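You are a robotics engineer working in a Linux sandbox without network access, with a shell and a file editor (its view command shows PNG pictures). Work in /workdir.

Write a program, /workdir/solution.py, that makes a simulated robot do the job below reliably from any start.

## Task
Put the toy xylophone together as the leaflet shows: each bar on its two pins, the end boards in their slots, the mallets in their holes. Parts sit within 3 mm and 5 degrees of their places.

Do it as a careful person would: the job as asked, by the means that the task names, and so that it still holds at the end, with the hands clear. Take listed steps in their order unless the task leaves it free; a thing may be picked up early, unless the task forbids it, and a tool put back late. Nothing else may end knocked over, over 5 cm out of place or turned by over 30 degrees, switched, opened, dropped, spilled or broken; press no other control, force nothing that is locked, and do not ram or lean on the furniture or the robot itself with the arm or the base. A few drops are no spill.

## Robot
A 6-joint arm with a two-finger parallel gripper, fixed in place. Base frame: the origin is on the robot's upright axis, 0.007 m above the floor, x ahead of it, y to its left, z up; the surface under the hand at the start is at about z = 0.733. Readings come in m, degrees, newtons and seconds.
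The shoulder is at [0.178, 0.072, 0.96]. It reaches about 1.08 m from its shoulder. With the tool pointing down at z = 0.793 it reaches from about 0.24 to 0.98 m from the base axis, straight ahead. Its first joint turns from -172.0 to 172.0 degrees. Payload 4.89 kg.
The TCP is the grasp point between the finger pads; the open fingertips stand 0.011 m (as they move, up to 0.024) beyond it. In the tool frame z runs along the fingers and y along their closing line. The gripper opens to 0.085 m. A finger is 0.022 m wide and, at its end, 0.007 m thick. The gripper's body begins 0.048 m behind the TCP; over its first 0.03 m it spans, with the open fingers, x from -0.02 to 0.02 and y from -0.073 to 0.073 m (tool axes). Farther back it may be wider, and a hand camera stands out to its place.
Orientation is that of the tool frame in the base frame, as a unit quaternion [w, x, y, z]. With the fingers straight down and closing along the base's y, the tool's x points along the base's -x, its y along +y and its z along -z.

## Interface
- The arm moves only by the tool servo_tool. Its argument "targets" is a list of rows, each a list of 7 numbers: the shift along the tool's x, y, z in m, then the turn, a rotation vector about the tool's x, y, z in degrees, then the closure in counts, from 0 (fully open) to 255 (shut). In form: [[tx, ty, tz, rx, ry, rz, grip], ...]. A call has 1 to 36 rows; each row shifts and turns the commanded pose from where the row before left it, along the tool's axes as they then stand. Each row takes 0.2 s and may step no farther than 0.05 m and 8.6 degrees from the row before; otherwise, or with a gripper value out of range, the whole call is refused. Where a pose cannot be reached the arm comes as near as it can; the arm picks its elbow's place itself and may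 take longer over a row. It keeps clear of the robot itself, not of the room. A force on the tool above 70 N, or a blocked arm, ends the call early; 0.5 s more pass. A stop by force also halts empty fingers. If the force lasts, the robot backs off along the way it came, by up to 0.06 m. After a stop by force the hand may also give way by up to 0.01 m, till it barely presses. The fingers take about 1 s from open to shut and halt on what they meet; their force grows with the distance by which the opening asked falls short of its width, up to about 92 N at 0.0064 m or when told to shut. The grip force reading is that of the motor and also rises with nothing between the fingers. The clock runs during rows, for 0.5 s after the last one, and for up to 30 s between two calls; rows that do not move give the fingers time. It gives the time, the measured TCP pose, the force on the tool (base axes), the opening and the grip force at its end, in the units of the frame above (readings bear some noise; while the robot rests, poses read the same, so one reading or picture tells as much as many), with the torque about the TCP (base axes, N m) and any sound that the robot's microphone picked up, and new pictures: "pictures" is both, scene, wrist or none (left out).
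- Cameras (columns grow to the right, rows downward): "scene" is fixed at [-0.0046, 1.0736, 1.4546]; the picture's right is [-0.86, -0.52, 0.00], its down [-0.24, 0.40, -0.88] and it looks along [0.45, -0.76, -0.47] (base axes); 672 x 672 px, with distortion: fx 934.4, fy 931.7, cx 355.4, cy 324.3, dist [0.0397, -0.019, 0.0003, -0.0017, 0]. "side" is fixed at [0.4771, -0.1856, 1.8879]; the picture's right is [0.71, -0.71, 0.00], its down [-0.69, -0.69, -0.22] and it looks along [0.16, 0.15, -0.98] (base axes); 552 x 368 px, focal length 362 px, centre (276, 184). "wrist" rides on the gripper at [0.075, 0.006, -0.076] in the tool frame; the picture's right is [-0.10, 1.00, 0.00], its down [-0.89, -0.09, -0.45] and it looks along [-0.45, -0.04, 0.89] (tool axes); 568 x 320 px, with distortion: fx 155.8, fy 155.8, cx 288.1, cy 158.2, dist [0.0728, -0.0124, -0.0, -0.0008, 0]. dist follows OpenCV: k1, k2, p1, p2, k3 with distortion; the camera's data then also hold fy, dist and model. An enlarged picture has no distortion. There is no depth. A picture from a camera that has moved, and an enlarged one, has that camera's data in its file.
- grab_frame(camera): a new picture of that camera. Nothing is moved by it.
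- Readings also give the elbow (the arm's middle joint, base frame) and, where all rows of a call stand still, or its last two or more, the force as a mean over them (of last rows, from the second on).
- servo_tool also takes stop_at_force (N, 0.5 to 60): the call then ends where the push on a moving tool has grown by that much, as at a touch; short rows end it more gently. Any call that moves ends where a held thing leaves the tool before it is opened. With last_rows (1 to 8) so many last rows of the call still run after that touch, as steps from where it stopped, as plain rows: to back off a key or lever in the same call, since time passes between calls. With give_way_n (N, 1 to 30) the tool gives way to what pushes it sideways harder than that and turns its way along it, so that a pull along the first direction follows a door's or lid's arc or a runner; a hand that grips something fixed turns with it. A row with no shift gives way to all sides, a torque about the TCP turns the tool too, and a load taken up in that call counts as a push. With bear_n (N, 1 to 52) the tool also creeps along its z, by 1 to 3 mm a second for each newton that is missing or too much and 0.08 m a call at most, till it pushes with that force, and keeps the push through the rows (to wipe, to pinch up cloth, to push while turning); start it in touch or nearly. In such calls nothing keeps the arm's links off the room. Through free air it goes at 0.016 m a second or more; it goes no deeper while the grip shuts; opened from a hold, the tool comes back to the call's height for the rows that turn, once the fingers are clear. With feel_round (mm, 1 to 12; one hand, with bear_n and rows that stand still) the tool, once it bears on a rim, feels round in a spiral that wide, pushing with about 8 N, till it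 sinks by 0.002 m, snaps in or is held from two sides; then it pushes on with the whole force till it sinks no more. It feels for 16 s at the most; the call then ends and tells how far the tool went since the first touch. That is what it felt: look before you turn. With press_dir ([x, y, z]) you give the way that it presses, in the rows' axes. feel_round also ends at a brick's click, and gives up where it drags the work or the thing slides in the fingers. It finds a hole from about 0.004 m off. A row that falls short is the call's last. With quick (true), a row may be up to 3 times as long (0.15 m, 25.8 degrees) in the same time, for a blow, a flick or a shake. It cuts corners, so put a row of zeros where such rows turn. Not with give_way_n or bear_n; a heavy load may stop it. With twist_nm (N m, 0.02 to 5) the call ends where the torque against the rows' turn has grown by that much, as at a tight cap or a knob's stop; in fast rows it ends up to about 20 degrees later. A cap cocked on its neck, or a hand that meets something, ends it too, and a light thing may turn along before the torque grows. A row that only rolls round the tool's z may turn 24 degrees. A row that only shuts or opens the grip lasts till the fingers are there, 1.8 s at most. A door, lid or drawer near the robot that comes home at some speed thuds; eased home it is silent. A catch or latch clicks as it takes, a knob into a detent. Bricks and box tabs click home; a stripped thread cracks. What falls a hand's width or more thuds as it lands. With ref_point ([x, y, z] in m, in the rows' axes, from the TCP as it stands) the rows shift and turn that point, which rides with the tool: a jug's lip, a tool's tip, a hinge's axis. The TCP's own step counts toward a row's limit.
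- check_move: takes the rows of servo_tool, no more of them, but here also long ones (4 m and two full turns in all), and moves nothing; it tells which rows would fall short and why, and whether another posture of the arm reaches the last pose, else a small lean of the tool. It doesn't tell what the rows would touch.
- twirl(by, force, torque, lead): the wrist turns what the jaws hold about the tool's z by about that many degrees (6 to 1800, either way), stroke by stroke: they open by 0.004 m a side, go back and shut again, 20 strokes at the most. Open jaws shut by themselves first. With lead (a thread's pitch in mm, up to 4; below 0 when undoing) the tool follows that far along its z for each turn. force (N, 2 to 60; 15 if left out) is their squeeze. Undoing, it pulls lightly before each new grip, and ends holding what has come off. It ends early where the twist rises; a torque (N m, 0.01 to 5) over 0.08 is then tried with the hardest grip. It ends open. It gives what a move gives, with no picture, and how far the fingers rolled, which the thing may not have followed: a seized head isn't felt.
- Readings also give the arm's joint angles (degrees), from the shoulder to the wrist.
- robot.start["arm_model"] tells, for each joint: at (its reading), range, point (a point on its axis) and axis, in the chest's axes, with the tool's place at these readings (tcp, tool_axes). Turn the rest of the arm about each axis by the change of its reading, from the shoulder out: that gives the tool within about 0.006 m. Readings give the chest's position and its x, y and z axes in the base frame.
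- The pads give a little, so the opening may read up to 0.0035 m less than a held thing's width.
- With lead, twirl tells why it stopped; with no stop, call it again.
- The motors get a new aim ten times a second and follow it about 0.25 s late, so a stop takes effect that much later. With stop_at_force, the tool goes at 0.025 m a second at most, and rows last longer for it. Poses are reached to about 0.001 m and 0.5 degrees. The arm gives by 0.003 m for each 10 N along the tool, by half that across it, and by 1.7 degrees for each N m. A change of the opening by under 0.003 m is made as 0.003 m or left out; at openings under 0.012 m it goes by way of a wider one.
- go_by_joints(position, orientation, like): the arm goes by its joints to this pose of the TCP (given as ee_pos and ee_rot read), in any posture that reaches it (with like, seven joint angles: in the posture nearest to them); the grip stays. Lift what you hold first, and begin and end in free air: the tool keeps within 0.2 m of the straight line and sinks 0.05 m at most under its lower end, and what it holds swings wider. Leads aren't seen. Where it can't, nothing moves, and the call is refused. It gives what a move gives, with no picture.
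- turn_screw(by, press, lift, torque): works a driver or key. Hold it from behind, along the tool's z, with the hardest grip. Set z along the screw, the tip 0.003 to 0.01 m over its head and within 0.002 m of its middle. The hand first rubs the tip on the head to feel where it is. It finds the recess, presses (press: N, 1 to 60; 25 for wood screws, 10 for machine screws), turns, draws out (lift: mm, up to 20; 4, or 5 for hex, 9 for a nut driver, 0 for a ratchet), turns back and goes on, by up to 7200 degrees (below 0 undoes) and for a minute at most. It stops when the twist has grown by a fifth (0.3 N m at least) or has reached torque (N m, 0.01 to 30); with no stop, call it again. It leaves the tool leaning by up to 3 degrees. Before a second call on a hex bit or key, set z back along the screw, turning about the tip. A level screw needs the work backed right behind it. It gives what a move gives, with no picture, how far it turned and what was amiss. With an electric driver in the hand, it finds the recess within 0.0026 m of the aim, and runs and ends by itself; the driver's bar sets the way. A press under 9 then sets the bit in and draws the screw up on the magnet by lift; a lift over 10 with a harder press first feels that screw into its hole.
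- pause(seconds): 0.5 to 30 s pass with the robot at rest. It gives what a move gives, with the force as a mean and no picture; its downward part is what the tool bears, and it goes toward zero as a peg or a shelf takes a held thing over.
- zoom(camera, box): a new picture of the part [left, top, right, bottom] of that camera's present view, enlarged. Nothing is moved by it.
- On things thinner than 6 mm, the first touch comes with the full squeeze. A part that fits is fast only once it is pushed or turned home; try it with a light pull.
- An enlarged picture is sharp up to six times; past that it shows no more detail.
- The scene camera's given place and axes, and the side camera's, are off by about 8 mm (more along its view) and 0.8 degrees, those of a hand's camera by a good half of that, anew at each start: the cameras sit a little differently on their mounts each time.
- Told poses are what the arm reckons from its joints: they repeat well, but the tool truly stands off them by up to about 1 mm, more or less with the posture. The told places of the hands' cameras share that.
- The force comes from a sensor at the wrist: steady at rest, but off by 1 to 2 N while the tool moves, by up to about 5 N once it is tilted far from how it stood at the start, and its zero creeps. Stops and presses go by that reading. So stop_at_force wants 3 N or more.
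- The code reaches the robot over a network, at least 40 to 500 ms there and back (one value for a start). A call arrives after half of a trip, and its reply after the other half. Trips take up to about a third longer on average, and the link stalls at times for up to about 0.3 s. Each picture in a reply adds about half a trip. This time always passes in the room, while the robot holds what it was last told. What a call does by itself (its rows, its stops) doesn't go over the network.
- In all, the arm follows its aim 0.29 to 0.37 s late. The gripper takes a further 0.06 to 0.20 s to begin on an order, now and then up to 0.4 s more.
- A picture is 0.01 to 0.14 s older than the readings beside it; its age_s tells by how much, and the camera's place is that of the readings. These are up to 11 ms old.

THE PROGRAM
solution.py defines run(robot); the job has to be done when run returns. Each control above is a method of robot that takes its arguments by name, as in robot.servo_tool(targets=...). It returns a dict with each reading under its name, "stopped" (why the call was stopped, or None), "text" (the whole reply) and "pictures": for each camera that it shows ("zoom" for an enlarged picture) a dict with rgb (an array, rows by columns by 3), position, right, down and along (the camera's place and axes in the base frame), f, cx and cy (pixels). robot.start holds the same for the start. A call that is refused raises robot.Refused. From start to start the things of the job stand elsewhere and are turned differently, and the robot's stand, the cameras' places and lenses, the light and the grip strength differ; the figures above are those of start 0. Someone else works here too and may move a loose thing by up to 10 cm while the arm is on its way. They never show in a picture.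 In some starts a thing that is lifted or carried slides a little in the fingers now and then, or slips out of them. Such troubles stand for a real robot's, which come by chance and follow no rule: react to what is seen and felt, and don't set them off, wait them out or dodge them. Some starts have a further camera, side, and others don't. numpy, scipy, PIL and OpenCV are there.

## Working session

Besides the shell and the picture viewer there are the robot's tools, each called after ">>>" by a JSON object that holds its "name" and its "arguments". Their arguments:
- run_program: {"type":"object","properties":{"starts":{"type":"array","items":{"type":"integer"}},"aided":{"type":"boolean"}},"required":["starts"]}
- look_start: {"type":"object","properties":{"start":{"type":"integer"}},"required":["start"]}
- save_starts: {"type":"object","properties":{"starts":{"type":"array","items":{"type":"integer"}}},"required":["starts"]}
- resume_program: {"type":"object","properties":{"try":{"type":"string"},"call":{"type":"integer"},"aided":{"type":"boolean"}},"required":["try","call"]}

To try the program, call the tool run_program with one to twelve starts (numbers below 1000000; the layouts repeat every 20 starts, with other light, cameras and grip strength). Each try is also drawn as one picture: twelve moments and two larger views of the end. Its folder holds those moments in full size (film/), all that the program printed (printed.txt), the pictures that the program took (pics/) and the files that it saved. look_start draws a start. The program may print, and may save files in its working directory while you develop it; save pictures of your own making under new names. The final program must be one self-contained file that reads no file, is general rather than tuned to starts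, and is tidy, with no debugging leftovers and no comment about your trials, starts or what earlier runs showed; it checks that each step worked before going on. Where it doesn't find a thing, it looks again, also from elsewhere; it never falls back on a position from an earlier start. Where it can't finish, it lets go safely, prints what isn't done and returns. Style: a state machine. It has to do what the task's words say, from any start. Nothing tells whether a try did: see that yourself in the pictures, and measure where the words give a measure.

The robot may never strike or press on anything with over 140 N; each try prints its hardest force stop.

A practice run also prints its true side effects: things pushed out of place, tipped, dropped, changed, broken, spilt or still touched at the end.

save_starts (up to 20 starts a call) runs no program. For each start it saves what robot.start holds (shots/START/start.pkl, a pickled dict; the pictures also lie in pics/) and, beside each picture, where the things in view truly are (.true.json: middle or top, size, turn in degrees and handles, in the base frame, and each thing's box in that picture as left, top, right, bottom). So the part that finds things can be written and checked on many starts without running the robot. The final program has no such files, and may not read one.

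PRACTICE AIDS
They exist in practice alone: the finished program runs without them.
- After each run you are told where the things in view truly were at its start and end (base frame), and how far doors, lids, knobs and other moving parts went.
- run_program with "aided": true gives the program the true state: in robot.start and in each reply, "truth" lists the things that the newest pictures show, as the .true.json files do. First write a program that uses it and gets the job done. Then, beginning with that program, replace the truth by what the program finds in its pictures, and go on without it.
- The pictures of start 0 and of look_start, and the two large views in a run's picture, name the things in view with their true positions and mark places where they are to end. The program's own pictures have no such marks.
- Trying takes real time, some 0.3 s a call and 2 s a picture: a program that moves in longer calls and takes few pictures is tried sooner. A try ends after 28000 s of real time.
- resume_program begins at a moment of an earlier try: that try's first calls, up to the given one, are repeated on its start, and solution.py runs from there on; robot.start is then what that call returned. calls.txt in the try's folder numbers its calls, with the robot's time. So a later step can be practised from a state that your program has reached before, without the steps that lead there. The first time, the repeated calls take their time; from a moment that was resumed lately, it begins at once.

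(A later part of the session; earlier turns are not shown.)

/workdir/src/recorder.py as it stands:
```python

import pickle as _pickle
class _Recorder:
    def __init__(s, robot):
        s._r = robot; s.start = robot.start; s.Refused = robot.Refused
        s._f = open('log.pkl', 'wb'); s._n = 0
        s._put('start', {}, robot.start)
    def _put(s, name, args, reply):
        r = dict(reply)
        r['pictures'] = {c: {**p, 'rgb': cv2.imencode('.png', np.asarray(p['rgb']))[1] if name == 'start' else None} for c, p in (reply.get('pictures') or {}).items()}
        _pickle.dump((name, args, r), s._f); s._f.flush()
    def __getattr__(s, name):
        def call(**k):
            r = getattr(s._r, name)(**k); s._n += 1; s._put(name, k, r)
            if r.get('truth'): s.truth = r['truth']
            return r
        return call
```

View /workdir/v/a.png

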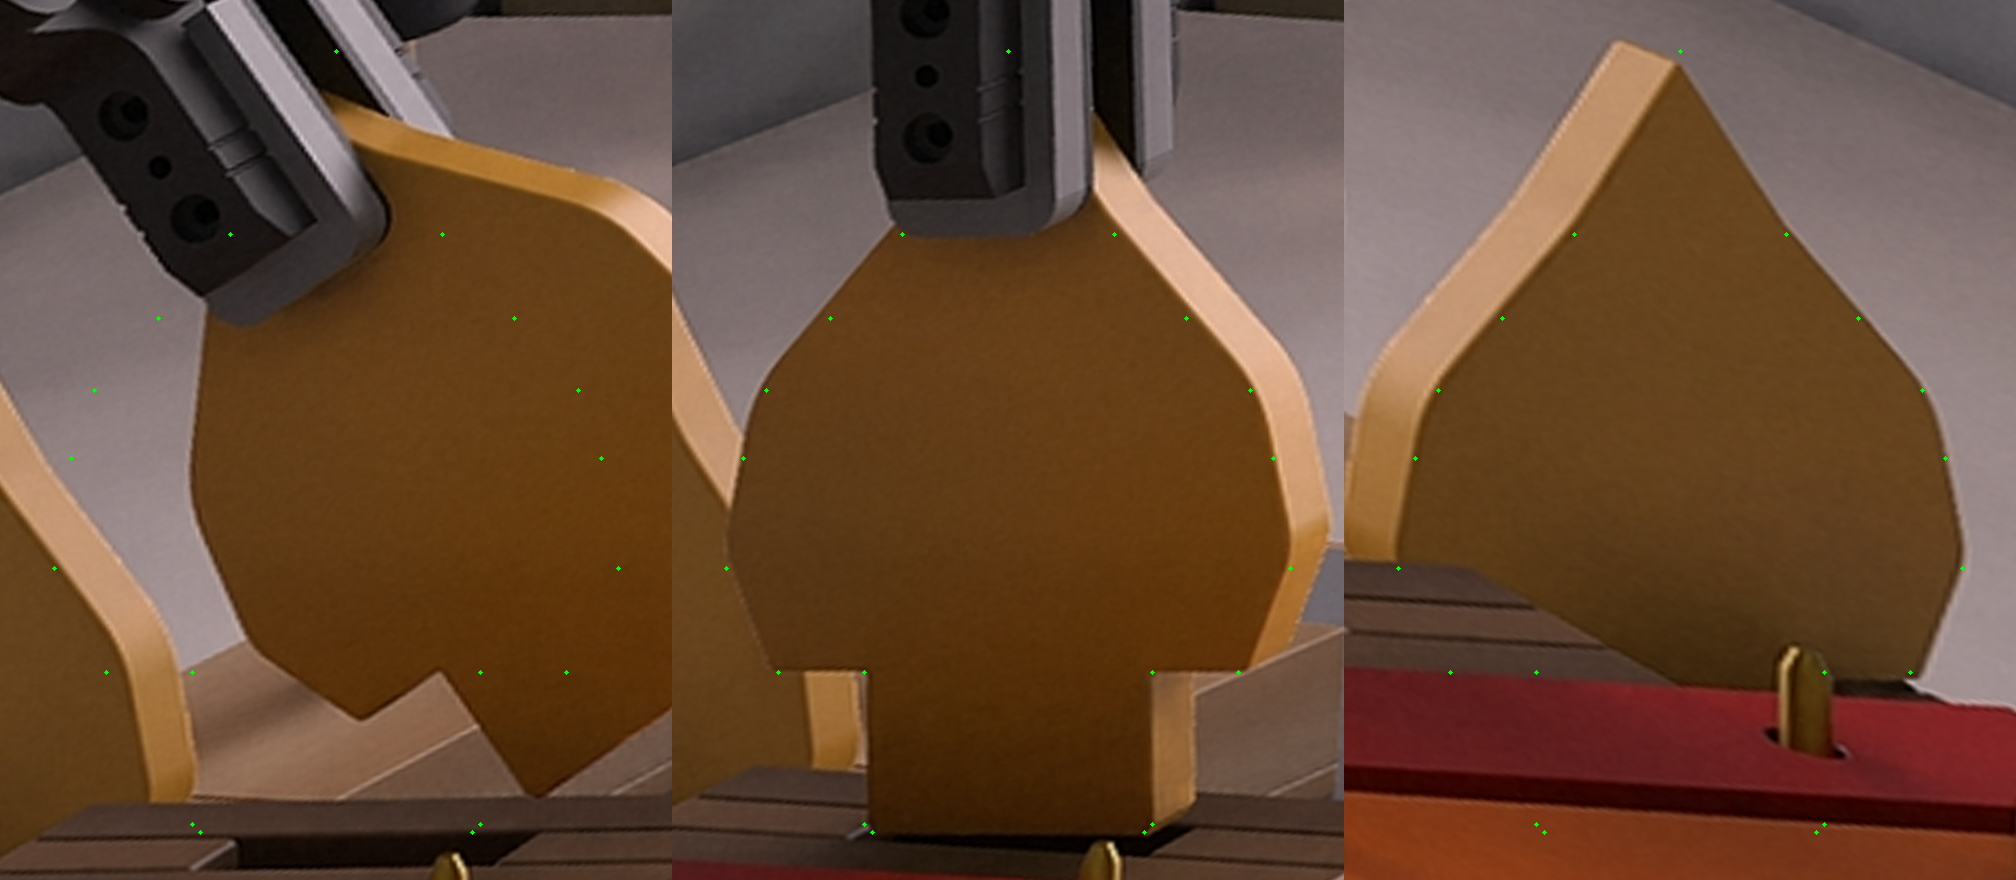

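```bash
cd /workdir && wc -l src/*.py && cat build.sh && cat src/a_head.py src/b_arm.py src/c_eye.py
```

```text
   96 src/a_head.py
  103 src/b_arm.py
   83 src/c_eye.py
   19 src/collect.py
  285 src/d_shapes.py
   40 src/dev.py
  159 src/e_fit.py
  151 src/f_find.py
  149 src/g_plan.py
   73 src/h_scene.py
  321 src/i_job.py
   17 src/recorder.py
 1496 total
cd /workdir
if [ "$1" = final ]; then cat src/[a-z]_*.py > solution.py; else cat src/[a-z]_*.py src/recorder.py src/dev.py $1 > solution.py; fi
python3 -m py_compile solution.py && wc -l solution.py
"""Puts the toy xylophone together: eight bars, two end boards, two mallets.

Everything is measured with the hand camera, by fitting edge models of the parts to
enlarged pictures. Poses are 4x4 matrices in the base frame; lengths are in metres,
except the kit's own shapes, which are in millimetres at a scale that is measured.
"""
import collections
import copy
import enum
import functools
import itertools

import cv2
import numpy as np
from scipy.spatial import cKDTree
from scipy.spatial.transform import Rotation

MM = 0.001
UP = np.array([0.0, 0.0, 1.0])
FINGERS_DOWN = np.diag([-1.0, 1.0, -1.0])


class Trouble(Exception):
    """A step did not work."""


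# ------------------------------------------------------------------ geometry

def pose(position=(0, 0, 0), rotation=np.eye(3)):
    matrix = np.eye(4)
    matrix[:3, :3], matrix[:3, 3] = rotation, position
    return matrix


def turn(x=0.0, y=0.0, z=0.0):
    """Rotation matrix of a rotation vector in degrees."""
    return cv2.Rodrigues(np.radians([x, y, z]))[0]


def turn_of(rotation):
    return Rotation.from_matrix(rotation[:3, :3]).as_rotvec(degrees=True)


def inverse(frame):
    return pose(-frame[:3, :3].T @ frame[:3, 3], frame[:3, :3].T)


def carry(frame, points):
    return np.asarray(points, float) @ frame[:3, :3].T + frame[:3, 3]


def shifted(frame, offset):
    return pose(frame[:3, 3] + offset, frame[:3, :3])


def unit(vector):
    return vector / np.maximum(np.linalg.norm(vector, axis=-1, keepdims=True), 1e-12)


def wrap(angle, period=360.0):
    return (angle + period / 2) % period - period / 2


def heading(vector):
    return np.degrees(np.arctan2(vector[1], vector[0]))


def angle_between(a, b):
    return np.degrees(np.arccos(np.clip(unit(a) @ unit(b), -1, 1)))


def hand_rotation(yaw, lean=(0.0, 0.0)):
    """Fingers down, camera looking toward yaw, the tips leaned toward base x and y."""
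    return turn(lean[1], -lean[0]) @ turn(z=yaw) @ FINGERS_DOWN


def hand_angles(frame):
    """Yaw and lean of a hand pose, the yaw on the branch that the wrist can take."""
    fingers = frame[:3, 2]
    lean = unit(fingers[:2]) * angle_between(fingers, -UP)
    yaw = heading(-turn(lean[1], -lean[0]).T @ frame[:3, 0])
    middle = heading(frame[:3, 3]) - 12
    return np.array([middle + wrap(yaw - middle), *lean])



def between(start, goal, step):
    """Hand poses on the straight way to the goal, at most a step and a small turn apart."""
    way = goal[:3, 3] - start[:3, 3]
    first, last = hand_angles(start), hand_angles(goal)
    count = int(max(np.linalg.norm(way) / step, np.abs(last - first).sum() / 7)) + 1
    poses = []
    for share in np.arange(1, count + 1) / count:
        yaw, *lean = first + share * (last - first)
        poses.append(pose(start[:3, 3] + share * way, hand_rotation(yaw, lean)))
    return poses


# ------------------------------------------------------------------ the arm

FULL_OPENING = 0.0853
STILL = [0.0] * 6


def finger_reach(opening):
    """How far the fingertips stand beyond the TCP; they swing on 57 mm links."""
    return -0.0332 + np.sqrt(0.0571 ** 2 - (opening / 2 - 0.0058) ** 2)


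def wrist_roll(hand):
    return abs(hand_angles(hand)[0] - heading(hand[:3, 3]) + 12)


def reachable(hand):
    """Whether the arm's links and joints take this hand pose with a little to spare."""
    wrist = hand[:3, 3] - 0.242 * hand[:3, 2] - (0.06, 0.0, 0.96)
    radius = np.hypot(*wrist[:2])
    if radius < 0.27:
        return False
    sideways = turn(z=heading(wrist) - np.degrees(np.arcsin(0.134 / radius)))[:, 1]
    stretch = wrist - 0.134 * sideways - 0.1 * unit(np.cross(hand[:3, 2], sideways))
    return np.linalg.norm(stretch) < 0.806 and wrist_roll(hand) < 160


def leaned_out(hand, angle):
    """The hand pose turned about the TCP so that the fingers point farther from the robot."""
    x, y = angle * unit(hand[:2, 3])
    return pose(hand[:3, 3], turn(y, -x) @ hand[:3, :3])


def within_reach(hand):
    return next(filter(reachable, (leaned_out(hand, angle) for angle in range(0, 40, 2))), hand)


class Arm:
    """Moves the hand through absolute poses and keeps the latest readings."""

    def __init__(self, robot):
        self.robot = robot
        self.reading = robot.start
        self.aim = self.hand
        self.closure = 0

    @property
    def hand(self):
        w, x, y, z = self.reading["ee_rot"]
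        return pose(self.reading["ee_pos"], Rotation.from_quat([x, y, z, w]).as_matrix())

    @property
    def opening(self):
        return self.reading["grip_width"]

    @property
    def gripping(self):
        return self.opening > FULL_OPENING * (1 - self.closure / 255) + 1.5 * MM

    def send(self, rows, **options):
        """Runs rows; tells whether the hand got to their end."""
        targets = [[*map(float, row), self.closure] for row in rows]
        self.reading = self.robot.servo_tool(targets=targets, **options)
        for row in rows:
            self.aim = self.aim @ pose(row[:3], turn(*row[3:]))
        hand = self.hand
        offset, twist = self.aim[:3, 3] - hand[:3, 3], turn_of(self.aim @ inverse(hand))
        if self.reading["stopped"] or np.linalg.norm(offset) > 8 * MM or np.linalg.norm(twist) > 3:
            self.aim = hand
            return False
        # The motors take their aim in coarse steps: the true aim lies this near the hand.
        self.aim = pose(hand[:3, 3] + np.clip(offset, -0.7 * MM, 0.7 * MM),
                        turn(*np.clip(twist, -0.35, 0.35)) @ hand[:3, :3])
        return True

    def move(self, *goals, step=0.035, **options):
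        """Goes through the goals on straight lines; tells whether it got there."""
        poses = [self.aim]
        for goal in goals:
            poses += between(poses[-1], goal, step)
        steps = [inverse(a) @ b for a, b in zip(poses, poses[1:])]
        rows = [[*s[:3, 3], *turn_of(s)] for s in steps] + [STILL] * 2
        return all(self.send(rows[i:i + 36], **options) for i in range(0, len(rows), 36))

    def feel(self, goal, force, step=2 * MM):
        """Creeps toward the goal; tells whether it got there without touching anything."""
        return self.move(goal, step=step, stop_at_force=force)

    def rise(self, height, step=0.012):
        return self.move(within_reach(shifted(self.aim, height * UP)), step=step)

    def settle(self, goal, point):
        """Brings a point of the tool frame over its place at the goal, as near as the motors can."""
        for tolerance in (0.4, 0.5, 0.55, 0.6, 0.7, 0.8):
            error = (carry(goal, point) - carry(self.hand, point)) * (1, 1, 0)
            if np.linalg.norm(error) < tolerance * MM:
                return
            self.move(shifted(self.aim, 0.7 * error))

    def set_opening(self, opening):
        self.closure = int(np.clip(round(255 * (1 - opening / FULL_OPENING)), 0, 255))
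        self.send([STILL] * 3)


# ------------------------------------------------------------------ the cameras

def camera_pose(picture):
    axes = np.column_stack([picture["right"], picture["down"], picture["along"]])
    return pose(picture["position"], Rotation.from_matrix(axes).as_matrix())


class View:
    """An enlarged picture, which is free of distortion."""

    def __init__(self, eye, picture):
        self.eye = eye
        self.fingers = Fingers(eye.arm.hand, eye.arm.opening, eye.arm.opening)
        self.rgb = np.asarray(picture["rgb"], np.uint8)
        self.told = camera_pose(picture)
        self.focal = picture["f"]
        self.centre = np.array([picture["cx"], picture["cy"]]) - 0.5
        self.size = np.array(self.rgb.shape[1::-1])
        lab = cv2.cvtColor(self.rgb.astype(np.float32) / 255, cv2.COLOR_RGB2Lab)
        self.lab = cv2.GaussianBlur(lab, (0, 0), 0.7)

    @property
    def camera(self):
        return self.told @ self.eye.correction

    def pixels(self, local):
        return local[..., :2] / np.maximum(local[..., 2:], 0.01) * self.focal + self.centre

    def project(self, points):
        return self.pixels(carry(inverse(self.camera), points))

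    def frames(self, pixels):
        return np.all((pixels > 3) & (pixels < self.size - 4), axis=-1)

    def shows(self, points, things=()):
        """Which points are in the picture and hidden neither by the things nor by the fingers."""
        clear = self.frames(self.project(points))
        for thing in (self.fingers, *things):
            clear[clear] = ~hidden(thing.local(points[clear]), thing.local(self.camera[:3, 3]), thing.boxes)
        return clear

    def rays(self, pixels):
        plane = (np.reshape(pixels, (-1, 2)) - self.centre) / self.focal
        return unit(np.insert(plane, 2, 1, axis=1)) @ self.camera[:3, :3].T


class Eye:
    """A camera that takes views, with the measured correction of its told place."""

    def __init__(self, arm, name):
        self.arm, self.name = arm, name
        self.lens = arm.robot.grab_frame(camera=name)["pictures"][name]
        self.told_mount = inverse(self.carrier) @ camera_pose(self.lens)
        self.correction = np.eye(4)

    @property
    def carrier(self):
        return self.arm.hand if self.name == "wrist" else np.eye(4)

    @property
    def mount(self):
        return self.told_mount @ self.correction

    def look(self, points):
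        """A view that takes in these points, as far as the camera sees them."""
        lens = self.lens
        local = carry(inverse(self.carrier @ self.mount), points)
        plane = np.clip(local[:, :2] / np.maximum(local[:, 2:], 0.01), [-1.4, -1.0], [1.4, 1.0])
        k1, k2 = lens.get("dist", (0, 0))[:2]
        radius = np.minimum((plane ** 2).sum(1, keepdims=True), 2.0)
        pixels = plane * (1 + k1 * radius + k2 * radius ** 2) * lens["f"] + [lens["cx"], lens["cy"]]
        size = np.array(lens["rgb"].shape[1::-1])
        low, high = np.clip([pixels.min(0) - 2, pixels.max(0) + 2], 0, size)
        half = np.maximum(high - low, size / 6) / 2
        middle = np.clip((low + high) / 2, half, size - half)
        box = [int(round(value)) for value in (*(middle - half), *(middle + half))]
        return View(self, self.arm.robot.zoom(camera=self.name, box=box)["pictures"]["zoom"])

    def look_ahead(self):
        """A wide view of all that lies in front of the fingers."""
        return self.look(carry(self.carrier, self.mount[:3, 3] + np.array([[0.16, 0, 1], [-0.75, 0, 1]])))
```

```bash
cd /workdir && cat src/d_shapes.py src/e_fit.py
```

```text
# ------------------------------------------------------------------ shapes, in millimetres
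# An edge sample is a row: point (3), tangent (3), kind.

CREASE, OUTLINE, HOLE = 0, 1, 2
PLATE_TOP, FELT_TOP, END_TOP, PIN_TOP = 24.0, 63.5, 69.8, 86.0
SLOT_X, SOCKET_X, SOCKET_Y = 143.2, 105.1, 66.0
MAT_THICKNESS = 10.7 * MM
BAR_COLOURS = [("red", 28), ("orange", 53), ("yellow", 85), ("green", 139),
               ("teal", 197), ("blue", 287), ("purple", 310), ("pink", 356)]
BOARD_PROFILE = np.array([(17, 0), (18, 1), (18, 20), (28.7, 20), (35.3, 33), (33.1, 46.8),
                          (30.3, 55.2), (22.3, 64.2), (13.3, 74.8), (0, 97.6)])


def bar_length(index):
    return 135.0 - 6 * index


def line(start, end, kind=OUTLINE, gap=4.0):
    start, end = np.array(start, float), np.array(end, float)
    count = max(int(np.linalg.norm(end - start) / gap), 1)
    shares = (np.arange(count)[:, None] + 0.7) / (count + 0.4)
    return np.hstack([start + shares * (end - start), np.tile([*unit(end - start), kind], (count, 1))])


def ring(x, y, z, radius, count, kind=OUTLINE):
    angles = np.arange(count) * 2 * np.pi / count
    cos, sin, zero = np.cos(angles), np.sin(angles), np.zeros(count)
    return np.column_stack([x + radius * cos, y + radius * sin, zero + z, -sin, cos, zero, zero + kind])


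def rectangle(x, z, half_x, half_y, kind=OUTLINE, gap=4.0):
    corners = [(x + i * half_x, j * half_y, z) for i, j in ((-1, -1), (1, -1), (1, 1), (-1, 1))]
    return np.vstack([line(corners[i - 1], corners[i], kind, gap) for i in range(4)])


def rod(eye, x, y, radius, bottom, top, gap=4.0):
    """The two sides of an upright cylinder as seen from the eye."""
    side = radius * unit(np.array([y - eye[1], eye[0] - x, 0.0]))
    return np.vstack([line(sign * side + (x, y, bottom), sign * side + (x, y, top), gap=gap)
                      for sign in (-1, 1)])


def hidden(points, eye, boxes):
    """Which points lie behind any of the boxes, each given by two corners."""
    way = (eye - points)[:, None] + 1e-9
    first = (boxes[:, 0] + 0.6 - points[:, None]) / way
    second = (boxes[:, 1] - 0.6 - points[:, None]) / way
    enter = np.maximum(np.minimum(first, second).max(2), 0)
    return (enter < np.minimum(np.maximum(first, second).min(2), 1)).any(1)


def block(x, y, half_x, half_y, bottom, top):
    return [(x - half_x, y - half_y, bottom), (x + half_x, y + half_y, top)]


class Prism:
    """Edges of an anticlockwise profile in x and z, drawn out along y."""

    def __init__(self, profile, half, gap):
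        corners = np.insert(np.array(profile, float), 1, 0, axis=1)
        ways = unit(np.roll(corners, -1, 0) - corners)
        across = np.array([0.0, 1.0, 0.0])
        walls = np.cross(across, ways)
        edges, faces = [], []
        for i, (start, end) in enumerate(zip(corners, np.roll(corners, -1, 0))):
            pieces = [(start + half * s, end + half * s, s) for s in (across, -across)]
            if np.cross(ways[i], ways[i - 1])[1] > 0:
                pieces.append((start - half * across, start + half * across, walls[i - 1]))
            for a, b, other in pieces:
                edges.append(line(a, b, gap=gap if other[1] else gap / 2))
                faces += [(walls[i], other)] * len(edges[-1])
        self.edges, self.faces = np.vstack(edges), np.array(faces)

    def seen_from(self, eye):
        facing = (np.einsum("nfk,nk->nf", self.faces, eye - self.edges[:, :3]) > 0).sum(1)
        edges = self.edges.copy()
        edges[facing == 2, 6] = CREASE
        return edges[facing > 0]


class Thing:
    """Something of known shape, with its pose and its size in metres per model millimetre."""

    boxes = np.zeros((0, 2, 3))
    level_edges = np.zeros((0, 7))

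    def __init__(self, frame, size):
        self.frame = frame
        self.size = np.ones(3) * size
        self.support = 0.0

    def at(self, frame):
        twin = copy.copy(self)
        twin.frame = frame
        return twin

    def place(self, points):
        return carry(self.frame, np.asarray(points, float) * self.size)

    def local(self, points):
        return (points - self.frame[:3, 3]) @ self.frame[:3, :3] / self.size

    def corners(self, margin=0):
        low, high = self.boxes[:, 0].min(0) - margin, self.boxes[:, 1].max(0) + margin
        return self.place(list(itertools.product(*zip(low, high))))

    @property
    def middle(self):
        return self.corners().mean(0)

    def surface(self):
        """Points on the tops and the sides of its boxes."""
        points = []
        for low, high in self.boxes:
            gap = np.clip((high - low).min() / 3, 3, 8)
            axes = [np.linspace(a, b, int((b - a) / gap) + 2) for a, b in zip(low, high)]
            grid = np.stack(np.meshgrid(*axes), -1).reshape(-1, 3)
            points.append(grid[(grid[:, :2] == low[:2]).any(1) | (grid == high).any(1)])
        return self.place(np.vstack(points))

    def edges(self, eye):
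        """Its edge samples as seen from a point in its own frame."""
        return self.level_edges


class Fingers(Thing):
    """The room that the fingers and their links take as they close from an opening to a width."""

    def __init__(self, frame, opening, width):
        super().__init__(frame, MM)
        outer, inner, tip = opening / 2 / MM, width / 2 / MM, finger_reach(width) / MM
        finger = [(11, inner, outer + 7.5, tip - 9, tip), (12, inner, outer + 15, tip - 40, tip - 8),
                  (20, inner, outer + 32, tip - 58, tip - 38), (20, 0, outer / 2 + 51, tip - 75, tip - 56),
                  (20, 0, 72, -95, tip - 72)]
        self.boxes = np.array([[(-x, y0, z0), (x, y1, z1)] for x, near, far, z0, z1 in finger
                               for y0, y1 in ((near, far), (-far, -near))])


class Palm(Thing):
    """The gripper's housing and the camera on it."""

    boxes = np.array([block(0, 0, 42, 46, -170, -62), block(76, 0, 36, 34, -125, -64),
                      block(-50, 0, 12, 25, -130, -75)])


class Body(Thing):
    """The sound box; its x axis runs toward the narrow end."""

    pins = [((i - 3.5) * 30, side * 0.28 * bar_length(i)) for i in range(8) for side in (-1, 1)]
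    boxes = np.array(
        [block(0, 0, 130, 80, 0, PLATE_TOP)]
        + [block(x, 0, 21.5, 39 - 0.056 * x, PLATE_TOP, FELT_TOP) for x in np.arange(-2.5, 3) * 43]
        + [block(x, 0, 15, half, 46, END_TOP) for x, half in ((-SLOT_X, 45.6), (SLOT_X, 29.8))]
        + [block(x, y, 2, 2, FELT_TOP, PIN_TOP) for x, y in pins])
    level_edges = np.vstack(
        [rectangle(0, PLATE_TOP, 130, 80, gap=7)]
        + [rectangle(x, END_TOP, 14.9, half) for x, half in ((-SLOT_X, 45.6), (SLOT_X, 29.8))]
        + [rectangle(x, END_TOP, 4.6, 18.75, HOLE, 3) for x in (-SLOT_X, SLOT_X)]
        + [ring(SOCKET_X, y, PLATE_TOP, 5.45, 16, HOLE) for y in (-SOCKET_Y, SOCKET_Y)]
        + [line((-120, side * 38.6 + edge, FELT_TOP), (120, side * 25.2 + edge, FELT_TOP), gap=7)
           for side in (-1, 1) for edge in (-4.9, 4.9)])

    def edges(self, eye):
        pins = [rod(eye, x, y, 1.9, FELT_TOP, PIN_TOP - 4, 6) for x, y in self.pins]
        return np.vstack([self.level_edges] + pins)


class Mat(Thing):
    """The felt board under the kit; its edges are those of the felt, inside a light rim."""

    boxes = np.array([block(0, 0, 400, 134, -MAT_THICKNESS / MM, 0)])
    level_edges = rectangle(0, 0, 394, 128, HOLE, 10)


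class Holder(Thing):
    """The block in which an end board and a mallet are supplied."""

    boxes = np.array([block(0, 0, 60, 30, 0, 25)])
    level_edges = rectangle(0, 25, 60, 30)


Grip = collections.namedtuple("Grip", "point axis width depth spare cost")
Grip.__doc__ = "The pads close along the axis and reach a depth below the point, less by the spare at most."


class Part(Thing):
    """A thing that goes to its home, a point in the body's frame, from straight above."""

    name = ""
    hue = None                  # Lab hue of its paint, or None for black
    paint = []                  # points that show the paint
    grips = []
    rests = []                  # the ways in which it lies, as rotation vectors
    symmetry = (90, 270)        # its headings at home, against the body
    entry = 20.0                # how far it slides into its place
    drop = 0.0                  # how far short of its place it may be let go

    def __init__(self, size, home):
        super().__init__(np.eye(4), size)
        self.home = home
        self.known = self.seated = False

    def homes(self, body):
        return [pose(body.place(self.home), body.frame[:3, :3] @ turn(z=yaw)) for yaw in self.symmetry]

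    def misfit(self, body):
        """How far its foot or its middle is from its place, and by how many degrees it is turned."""
        home = self.at(self.homes(body)[0])
        offsets = [self.middle - home.middle, self.frame[:3, 3] - home.frame[:3, 3]]
        twist = abs(wrap(angle_between(self.frame[:3, 0], home.frame[:3, 0]), 180))
        tilt = angle_between(self.frame[:3, 2], UP)
        return np.linalg.norm(offsets, axis=1).max(), max(tilt, twist * (len(self.symmetry) == 2))

    def upright(self, frame):
        """Of the frames that describe the same placing, the one that is most like that at home."""
        return frame

    def resting(self, rest, spot, yaw=0.0):
        """The part with its middle over a spot of a level surface."""
        turned = self.at(pose(rotation=turn(z=yaw) @ turn(*rest)))
        foot = [*turned.middle[:2], turned.surface()[:, 2].min()]
        return self.at(shifted(turned.frame, np.subtract(spot, foot)))


class Bar(Part):
    rests = [(0, 0, 0), (90, 0, 0)]
    parked = [(0, 0, 0), (50, 0, 0), (-50, 0, 0)]
    entry = PIN_TOP - FELT_TOP
    drop = 14.0

    def __init__(self, size, index):
        super().__init__(size, ((index - 3.5) * 30, 0, FELT_TOP + 6))
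        colour, self.hue = BAR_COLOURS[index]
        self.name = f"{colour} bar"
        half = bar_length(index) / 2
        self.boxes = np.array([block(0, 0, half, 12, -6, 6)])
        self.prism = Prism([(-half, -5.9), (half, -5.9), (half, 5.9), (-half, 5.9)], 12, 4)
        self.holes = {side: np.vstack([ring(x * 0.56 * half, 0, 6 * side, 2.65, 14, HOLE) for x in (-1, 1)])
                      for side in (-1, 1)}
        self.paint = [(x * half, y, 3) for x in (-0.8, -0.3, 0, 0.3, 0.8) for y in (-4, 4)]
        self.grips = [Grip((x, 0, 0), axis, width, depth, 5, abs(x) / 16)
                      for x in range(-56, 57, 8) if abs(x) < half - 8
                      for axis, width, depth in (((0, 1, 0), 24, 3.5), ((0, 0, 1), 12, -3))]

    def upright(self, frame):
        return frame if frame[2, 2] > 0 else frame @ pose(rotation=turn(x=180))

    def edges(self, eye):
        holes = [edges for side, edges in self.holes.items() if side * unit(eye)[2] > 0.3]
        return np.vstack([self.prism.seen_from(eye)] + holes)


class Board(Part):
    name = "end board"
    hue = 80
    prism = Prism(np.vstack([BOARD_PROFILE, BOARD_PROFILE[-2::-1] * (-1, 1)]), 4, 3)
    boxes = np.array([block(0, 0, half, 4, bottom, top) for half, bottom, top in (
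        (18, 0, 69), (29, 20, 56), (34, 29, 46), (24, 20, 62), (11, 20, 78), (6, 20, 87), (2, 20, 97))])
    paint = [(x, 0, z) for x in (-15, 0, 15) for z in (35, 45, 55)]
    grips = [Grip((0, 0, 72), (0, 1, 0), 8, 4, 8, 0), Grip((0, 0, 41), (1, 0, 0), 70, 3.5, 2, 2)]
    rests = [(90, 0, 0)]
    parked = [(90, 0, 0), (-90, 0, 0), (0, 0, 0)]

    def edges(self, eye):
        return self.prism.seen_from(eye)


class Mallet(Part):
    name = "mallet"
    boxes = np.array([block(0, 0, 4.5, 4.5, 0, 117), block(0, 0, 9.3, 9.3, 115, 131),
                      block(0, 0, 12.6, 5, 115, 131), block(0, 0, 5, 12.6, 115, 131)])
    paint = [(x, y, 123) for x in (-5, 0, 5) for y in (-5, 0, 5)]
    grips = [Grip((0, 0, 122), turn(z=yaw)[:, 0], 26, 10, 5, 0) for yaw in range(0, 180, 15)]
    rests = [(86, 0, 0)]
    parked = [86 * turn(z=yaw)[:, 0] for yaw in range(0, 360, 15)]
    symmetry = range(0, 360, 15)

    def edges(self, eye):
        rims = []
        for z, radius, outward in ((129.3, 12.6, 1), (114.8, 12.6, -1), (0.5, 4.6, -1)):
            rim = ring(0, 0, z, radius, 28)
            far_side = outward * (eye[2] - z) > 0
            rims.append(rim[(rim[:, :2] @ eye[:2] < radius ** 2) == far_side])
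        return np.vstack([rod(eye, 0, 0, 5, 1, 114), rod(eye, 0, 0, 13, 116, 128)] + rims)

# ------------------------------------------------------------------ fitting shapes to views

def sample(image, pixels):
    pixels = np.asarray(pixels, np.float32)
    flat = pixels.reshape(len(pixels), -1, 2)
    values = cv2.remap(image, flat, None, cv2.INTER_LINEAR, borderMode=cv2.BORDER_REPLICATE)
    return values.reshape(*pixels.shape[:-1], -1)


def visible_edges(thing, view, others):
    edges = thing.edges(thing.local(view.camera[:3, 3]))
    return edges[view.shows(thing.place(edges[:, :3]), (thing, *others))]


def match(thing, edges, view, reach):
    """Looks across each edge sample for the picture's edge, about this many metres far.

    Gives the offsets in pixels, the edges' strengths, the reach in pixels, and how the
    offsets change as the samples move in the camera's frame.
    """
    to_camera = inverse(view.camera)
    local = carry(to_camera, thing.place(edges[:, :3]))
    pixels = view.pixels(local)
    along = unit(view.pixels(carry(to_camera, thing.place(edges[:, :3] + 0.1 * edges[:, 3:6]))) - pixels)
    across = along[:, ::-1] * (-1, 1)
    gain = view.focal / np.maximum(local[:, 2], 0.01)
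    spread = np.clip(reach * gain, 1.0, 40.0)
    steps = np.arange(-int(2 * spread.max()) - 4, int(2 * spread.max()) + 5)
    grid = (pixels[:, None, None] + steps[:, None, None] * across[:, None, None]
            + np.array([[-1.3], [0], [1.3]]) * along[:, None, None])
    profile = sample(view.lab, grid).mean(2)
    slope = (profile[:, 2:] - profile[:, :-2]) / 2
    strength = np.linalg.norm(slope, axis=2) * ((edges[:, 6:] != HOLE) | (slope[..., 0] > 0))
    left, peak, right = strength[:, :-2], strength[:, 1:-1], strength[:, 2:]
    offsets = steps[2:-2] + np.clip(0.5 * (left - right) / np.minimum(left - 2 * peak + right, -1e-6), -1, 1)
    peak = np.maximum(peak - 0.5, 0) * ((peak >= left) & (peak > right))
    best = (np.sqrt(peak) * np.exp(-0.5 * (offsets / spread[:, None]) ** 2)).argmax(1)
    rows = np.arange(len(edges))
    depthwise = -(across * local[:, :2]).sum(1) * gain / view.focal
    return (offsets[rows, best], peak[rows, best] * view.frames(pixels), spread,
            np.column_stack([across, depthwise]) * gain[:, None], local)


def fit(thing, views, reaches, others=(), shift=20, tilt=0, yaw=20, stretch=0, scale=0, mount=0):
    """A copy of the thing, moved so that its edges lie on those of the views.

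    The search narrows through the reaches (mm). The other arguments say how far it may shift
    (mm) and turn (degrees) about its own axes, stretch along them and scale (shares). With
    mount, the camera's place on the hand is corrected too. The copy's support is the share
    of its edges that were found.
    """
    thing = thing.at(thing.frame)
    ones = np.ones(3)
    leeway = np.concatenate([ones * shift * MM, np.radians([*(ones[:2] * tilt), yaw]), ones * stretch,
                             [scale], ones * mount * 2 * MM, ones * mount * np.radians(0.4)])
    total, seen = np.zeros(len(leeway)), []
    for number, reach in enumerate(np.repeat(reaches, 2)):
        if number % 4 == 0:
            seen = [(view, visible_edges(thing, view, others)) for view in views]
            seen = [(view, edges) for view, edges in seen if len(edges) >= 12]
        normal, pull = np.eye(len(leeway)), -total
        for view, edges in seen:
            offsets, strength, spread, slope, local = match(thing, edges, view, reach * MM)
            own = slope @ view.camera[:3, :3].T @ thing.frame[:3, :3]
            arms = edges[:, :3] * thing.size
            jacobian = leeway * np.column_stack([own, np.cross(arms, own), arms * own, (arms * own).sum(1),
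                                                 -slope, -np.cross(local, slope)])
            weights = np.minimum(strength / 2, 1) / (1 + (2 * offsets / spread) ** 2) / spread
            normal = normal + jacobian.T @ (jacobian * weights[:, None])
            pull = pull + jacobian.T @ (weights * offsets)
        step = np.linalg.solve(normal, pull)
        total += step
        step = step * leeway
        thing.frame = thing.frame @ pose(step[:3], turn(*np.degrees(step[3:6])))
        thing.size = thing.size * (1 + step[6:9] + step[9])
        if mount:
            eye = views[0].eye
            eye.correction = eye.correction @ pose(step[10:13], turn(*np.degrees(step[13:])))
    thing.support = support(thing, views, others)
    return thing


def support(thing, views, others=(), kinds=(OUTLINE, HOLE)):
    """The share of the thing's edges that the views show where they belong."""
    found = []
    for view in views:
        edges = visible_edges(thing, view, others)
        edges = edges[np.isin(edges[:, 6], kinds)]
        if len(edges):
            offsets, strength, spread, _, _ = match(thing, edges, view, 0.6 * MM)
            found += list((np.abs(offsets) < spread) * np.minimum(strength, 1))
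    return float(np.sum(found) / max(len(found), 12))


class Plan:
    """Top views of an area, in which level outlines are searched for."""

    CELL = 2.5 * MM

    def __init__(self, views, low, high):
        self.views = views
        self.low = np.array(low[:2], float)
        self.cells = tuple(int(n) for n in (np.array(high[:2]) - self.low) / self.CELL)
        self.maps = {}

    def top_view(self, view, height):
        """The view's colours laid onto a level plane, and where it has any."""
        to_camera = inverse(view.camera)
        lens = np.array([[view.focal, 0, view.centre[0]], [0, view.focal, view.centre[1]], [0, 0, 1]])
        warp = lens @ np.column_stack([to_camera[:3, :2] * self.CELL, carry(to_camera, [*self.low, height])])
        flags = cv2.INTER_LINEAR | cv2.WARP_INVERSE_MAP
        inside = cv2.warpPerspective(np.ones(view.lab.shape[:2], np.uint8), warp, self.cells, flags=flags)
        return cv2.warpPerspective(view.lab, warp, self.cells, flags=flags), cv2.erode(inside, np.ones((5, 5)))

    def edge_map(self, height):
        """Edges on which the views agree at this height, as vectors of twice their angle."""
        level = round(height / (4 * MM))
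        if level not in self.maps:
            total, count = 0.0, 0.5
            for view in self.views:
                image, inside = self.top_view(view, level * 4 * MM)
                dx, dy = (cv2.Sobel(image, -1, i, 1 - i, scale=0.125) for i in (1, 0))
                xx, yy, xy = (np.einsum("ijk,ijk->ij", a, b) for a, b in ((dx, dx), (dy, dy), (dx, dy)))
                total = total + np.dstack([yy - xx, -2 * xy]) * (inside / (xx + yy + 6))[..., None]
                count = count + inside[..., None].astype(np.float32)
            self.maps[level] = total / count
        return self.maps[level]

    def sweep(self, thing, yaws, count):
        """The places where the thing's outline fits best, when it is slid and turned level."""
        middle = thing.middle
        edges = thing.edges(thing.local(middle + 10 * UP))
        points, ways = thing.place(edges[:, :3]), edges[:, 3:6] @ thing.frame[:3, :3].T
        level = (np.abs(ways[:, 2]) < 0.7) & (edges[:, 6] != CREASE)
        points, ways = points[level], ways[level]
        pad = int(np.linalg.norm(points - middle, axis=1).max() / self.CELL) + 2
        heights, layers = np.unique(np.round(points[:, 2] / (4 * MM)), return_inverse=True)
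        angles = np.radians(np.arange(24) * 15)
        maps = [[np.pad(self.edge_map(height * 4 * MM) @ np.float32([np.cos(a), np.sin(a)]), pad)
                 for a in angles] for height in heights]
        columns, rows = self.cells
        best, best_yaw = np.zeros((2, rows, columns), np.float32)
        for yaw in yaws:
            cells = np.round((points - middle) @ turn(z=yaw).T / self.CELL).astype(int) + pad
            bins = np.round((heading(ways.T) + yaw) / 7.5).astype(int) % 24
            score = np.zeros_like(best)
            for (column, row, _), layer, direction in zip(cells, layers, bins):
                score += maps[layer][direction][row:row + rows, column:column + columns]
            best_yaw[score > best] = yaw
            best = np.maximum(best, score)
        peaks = np.argwhere((best == cv2.dilate(best, np.ones((11, 11)))) & (best > 0))
        found = []
        for row, column in sorted(peaks, key=lambda peak: -best[tuple(peak)])[:count]:
            spot = [*(self.low + self.CELL * np.array([column, row])), middle[2]]
            found.append(thing.at(pose(spot, turn(z=best_yaw[row, column])) @ shifted(thing.frame, -middle)))
            found[-1].support = best[row, column] / len(points)
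        return found
```

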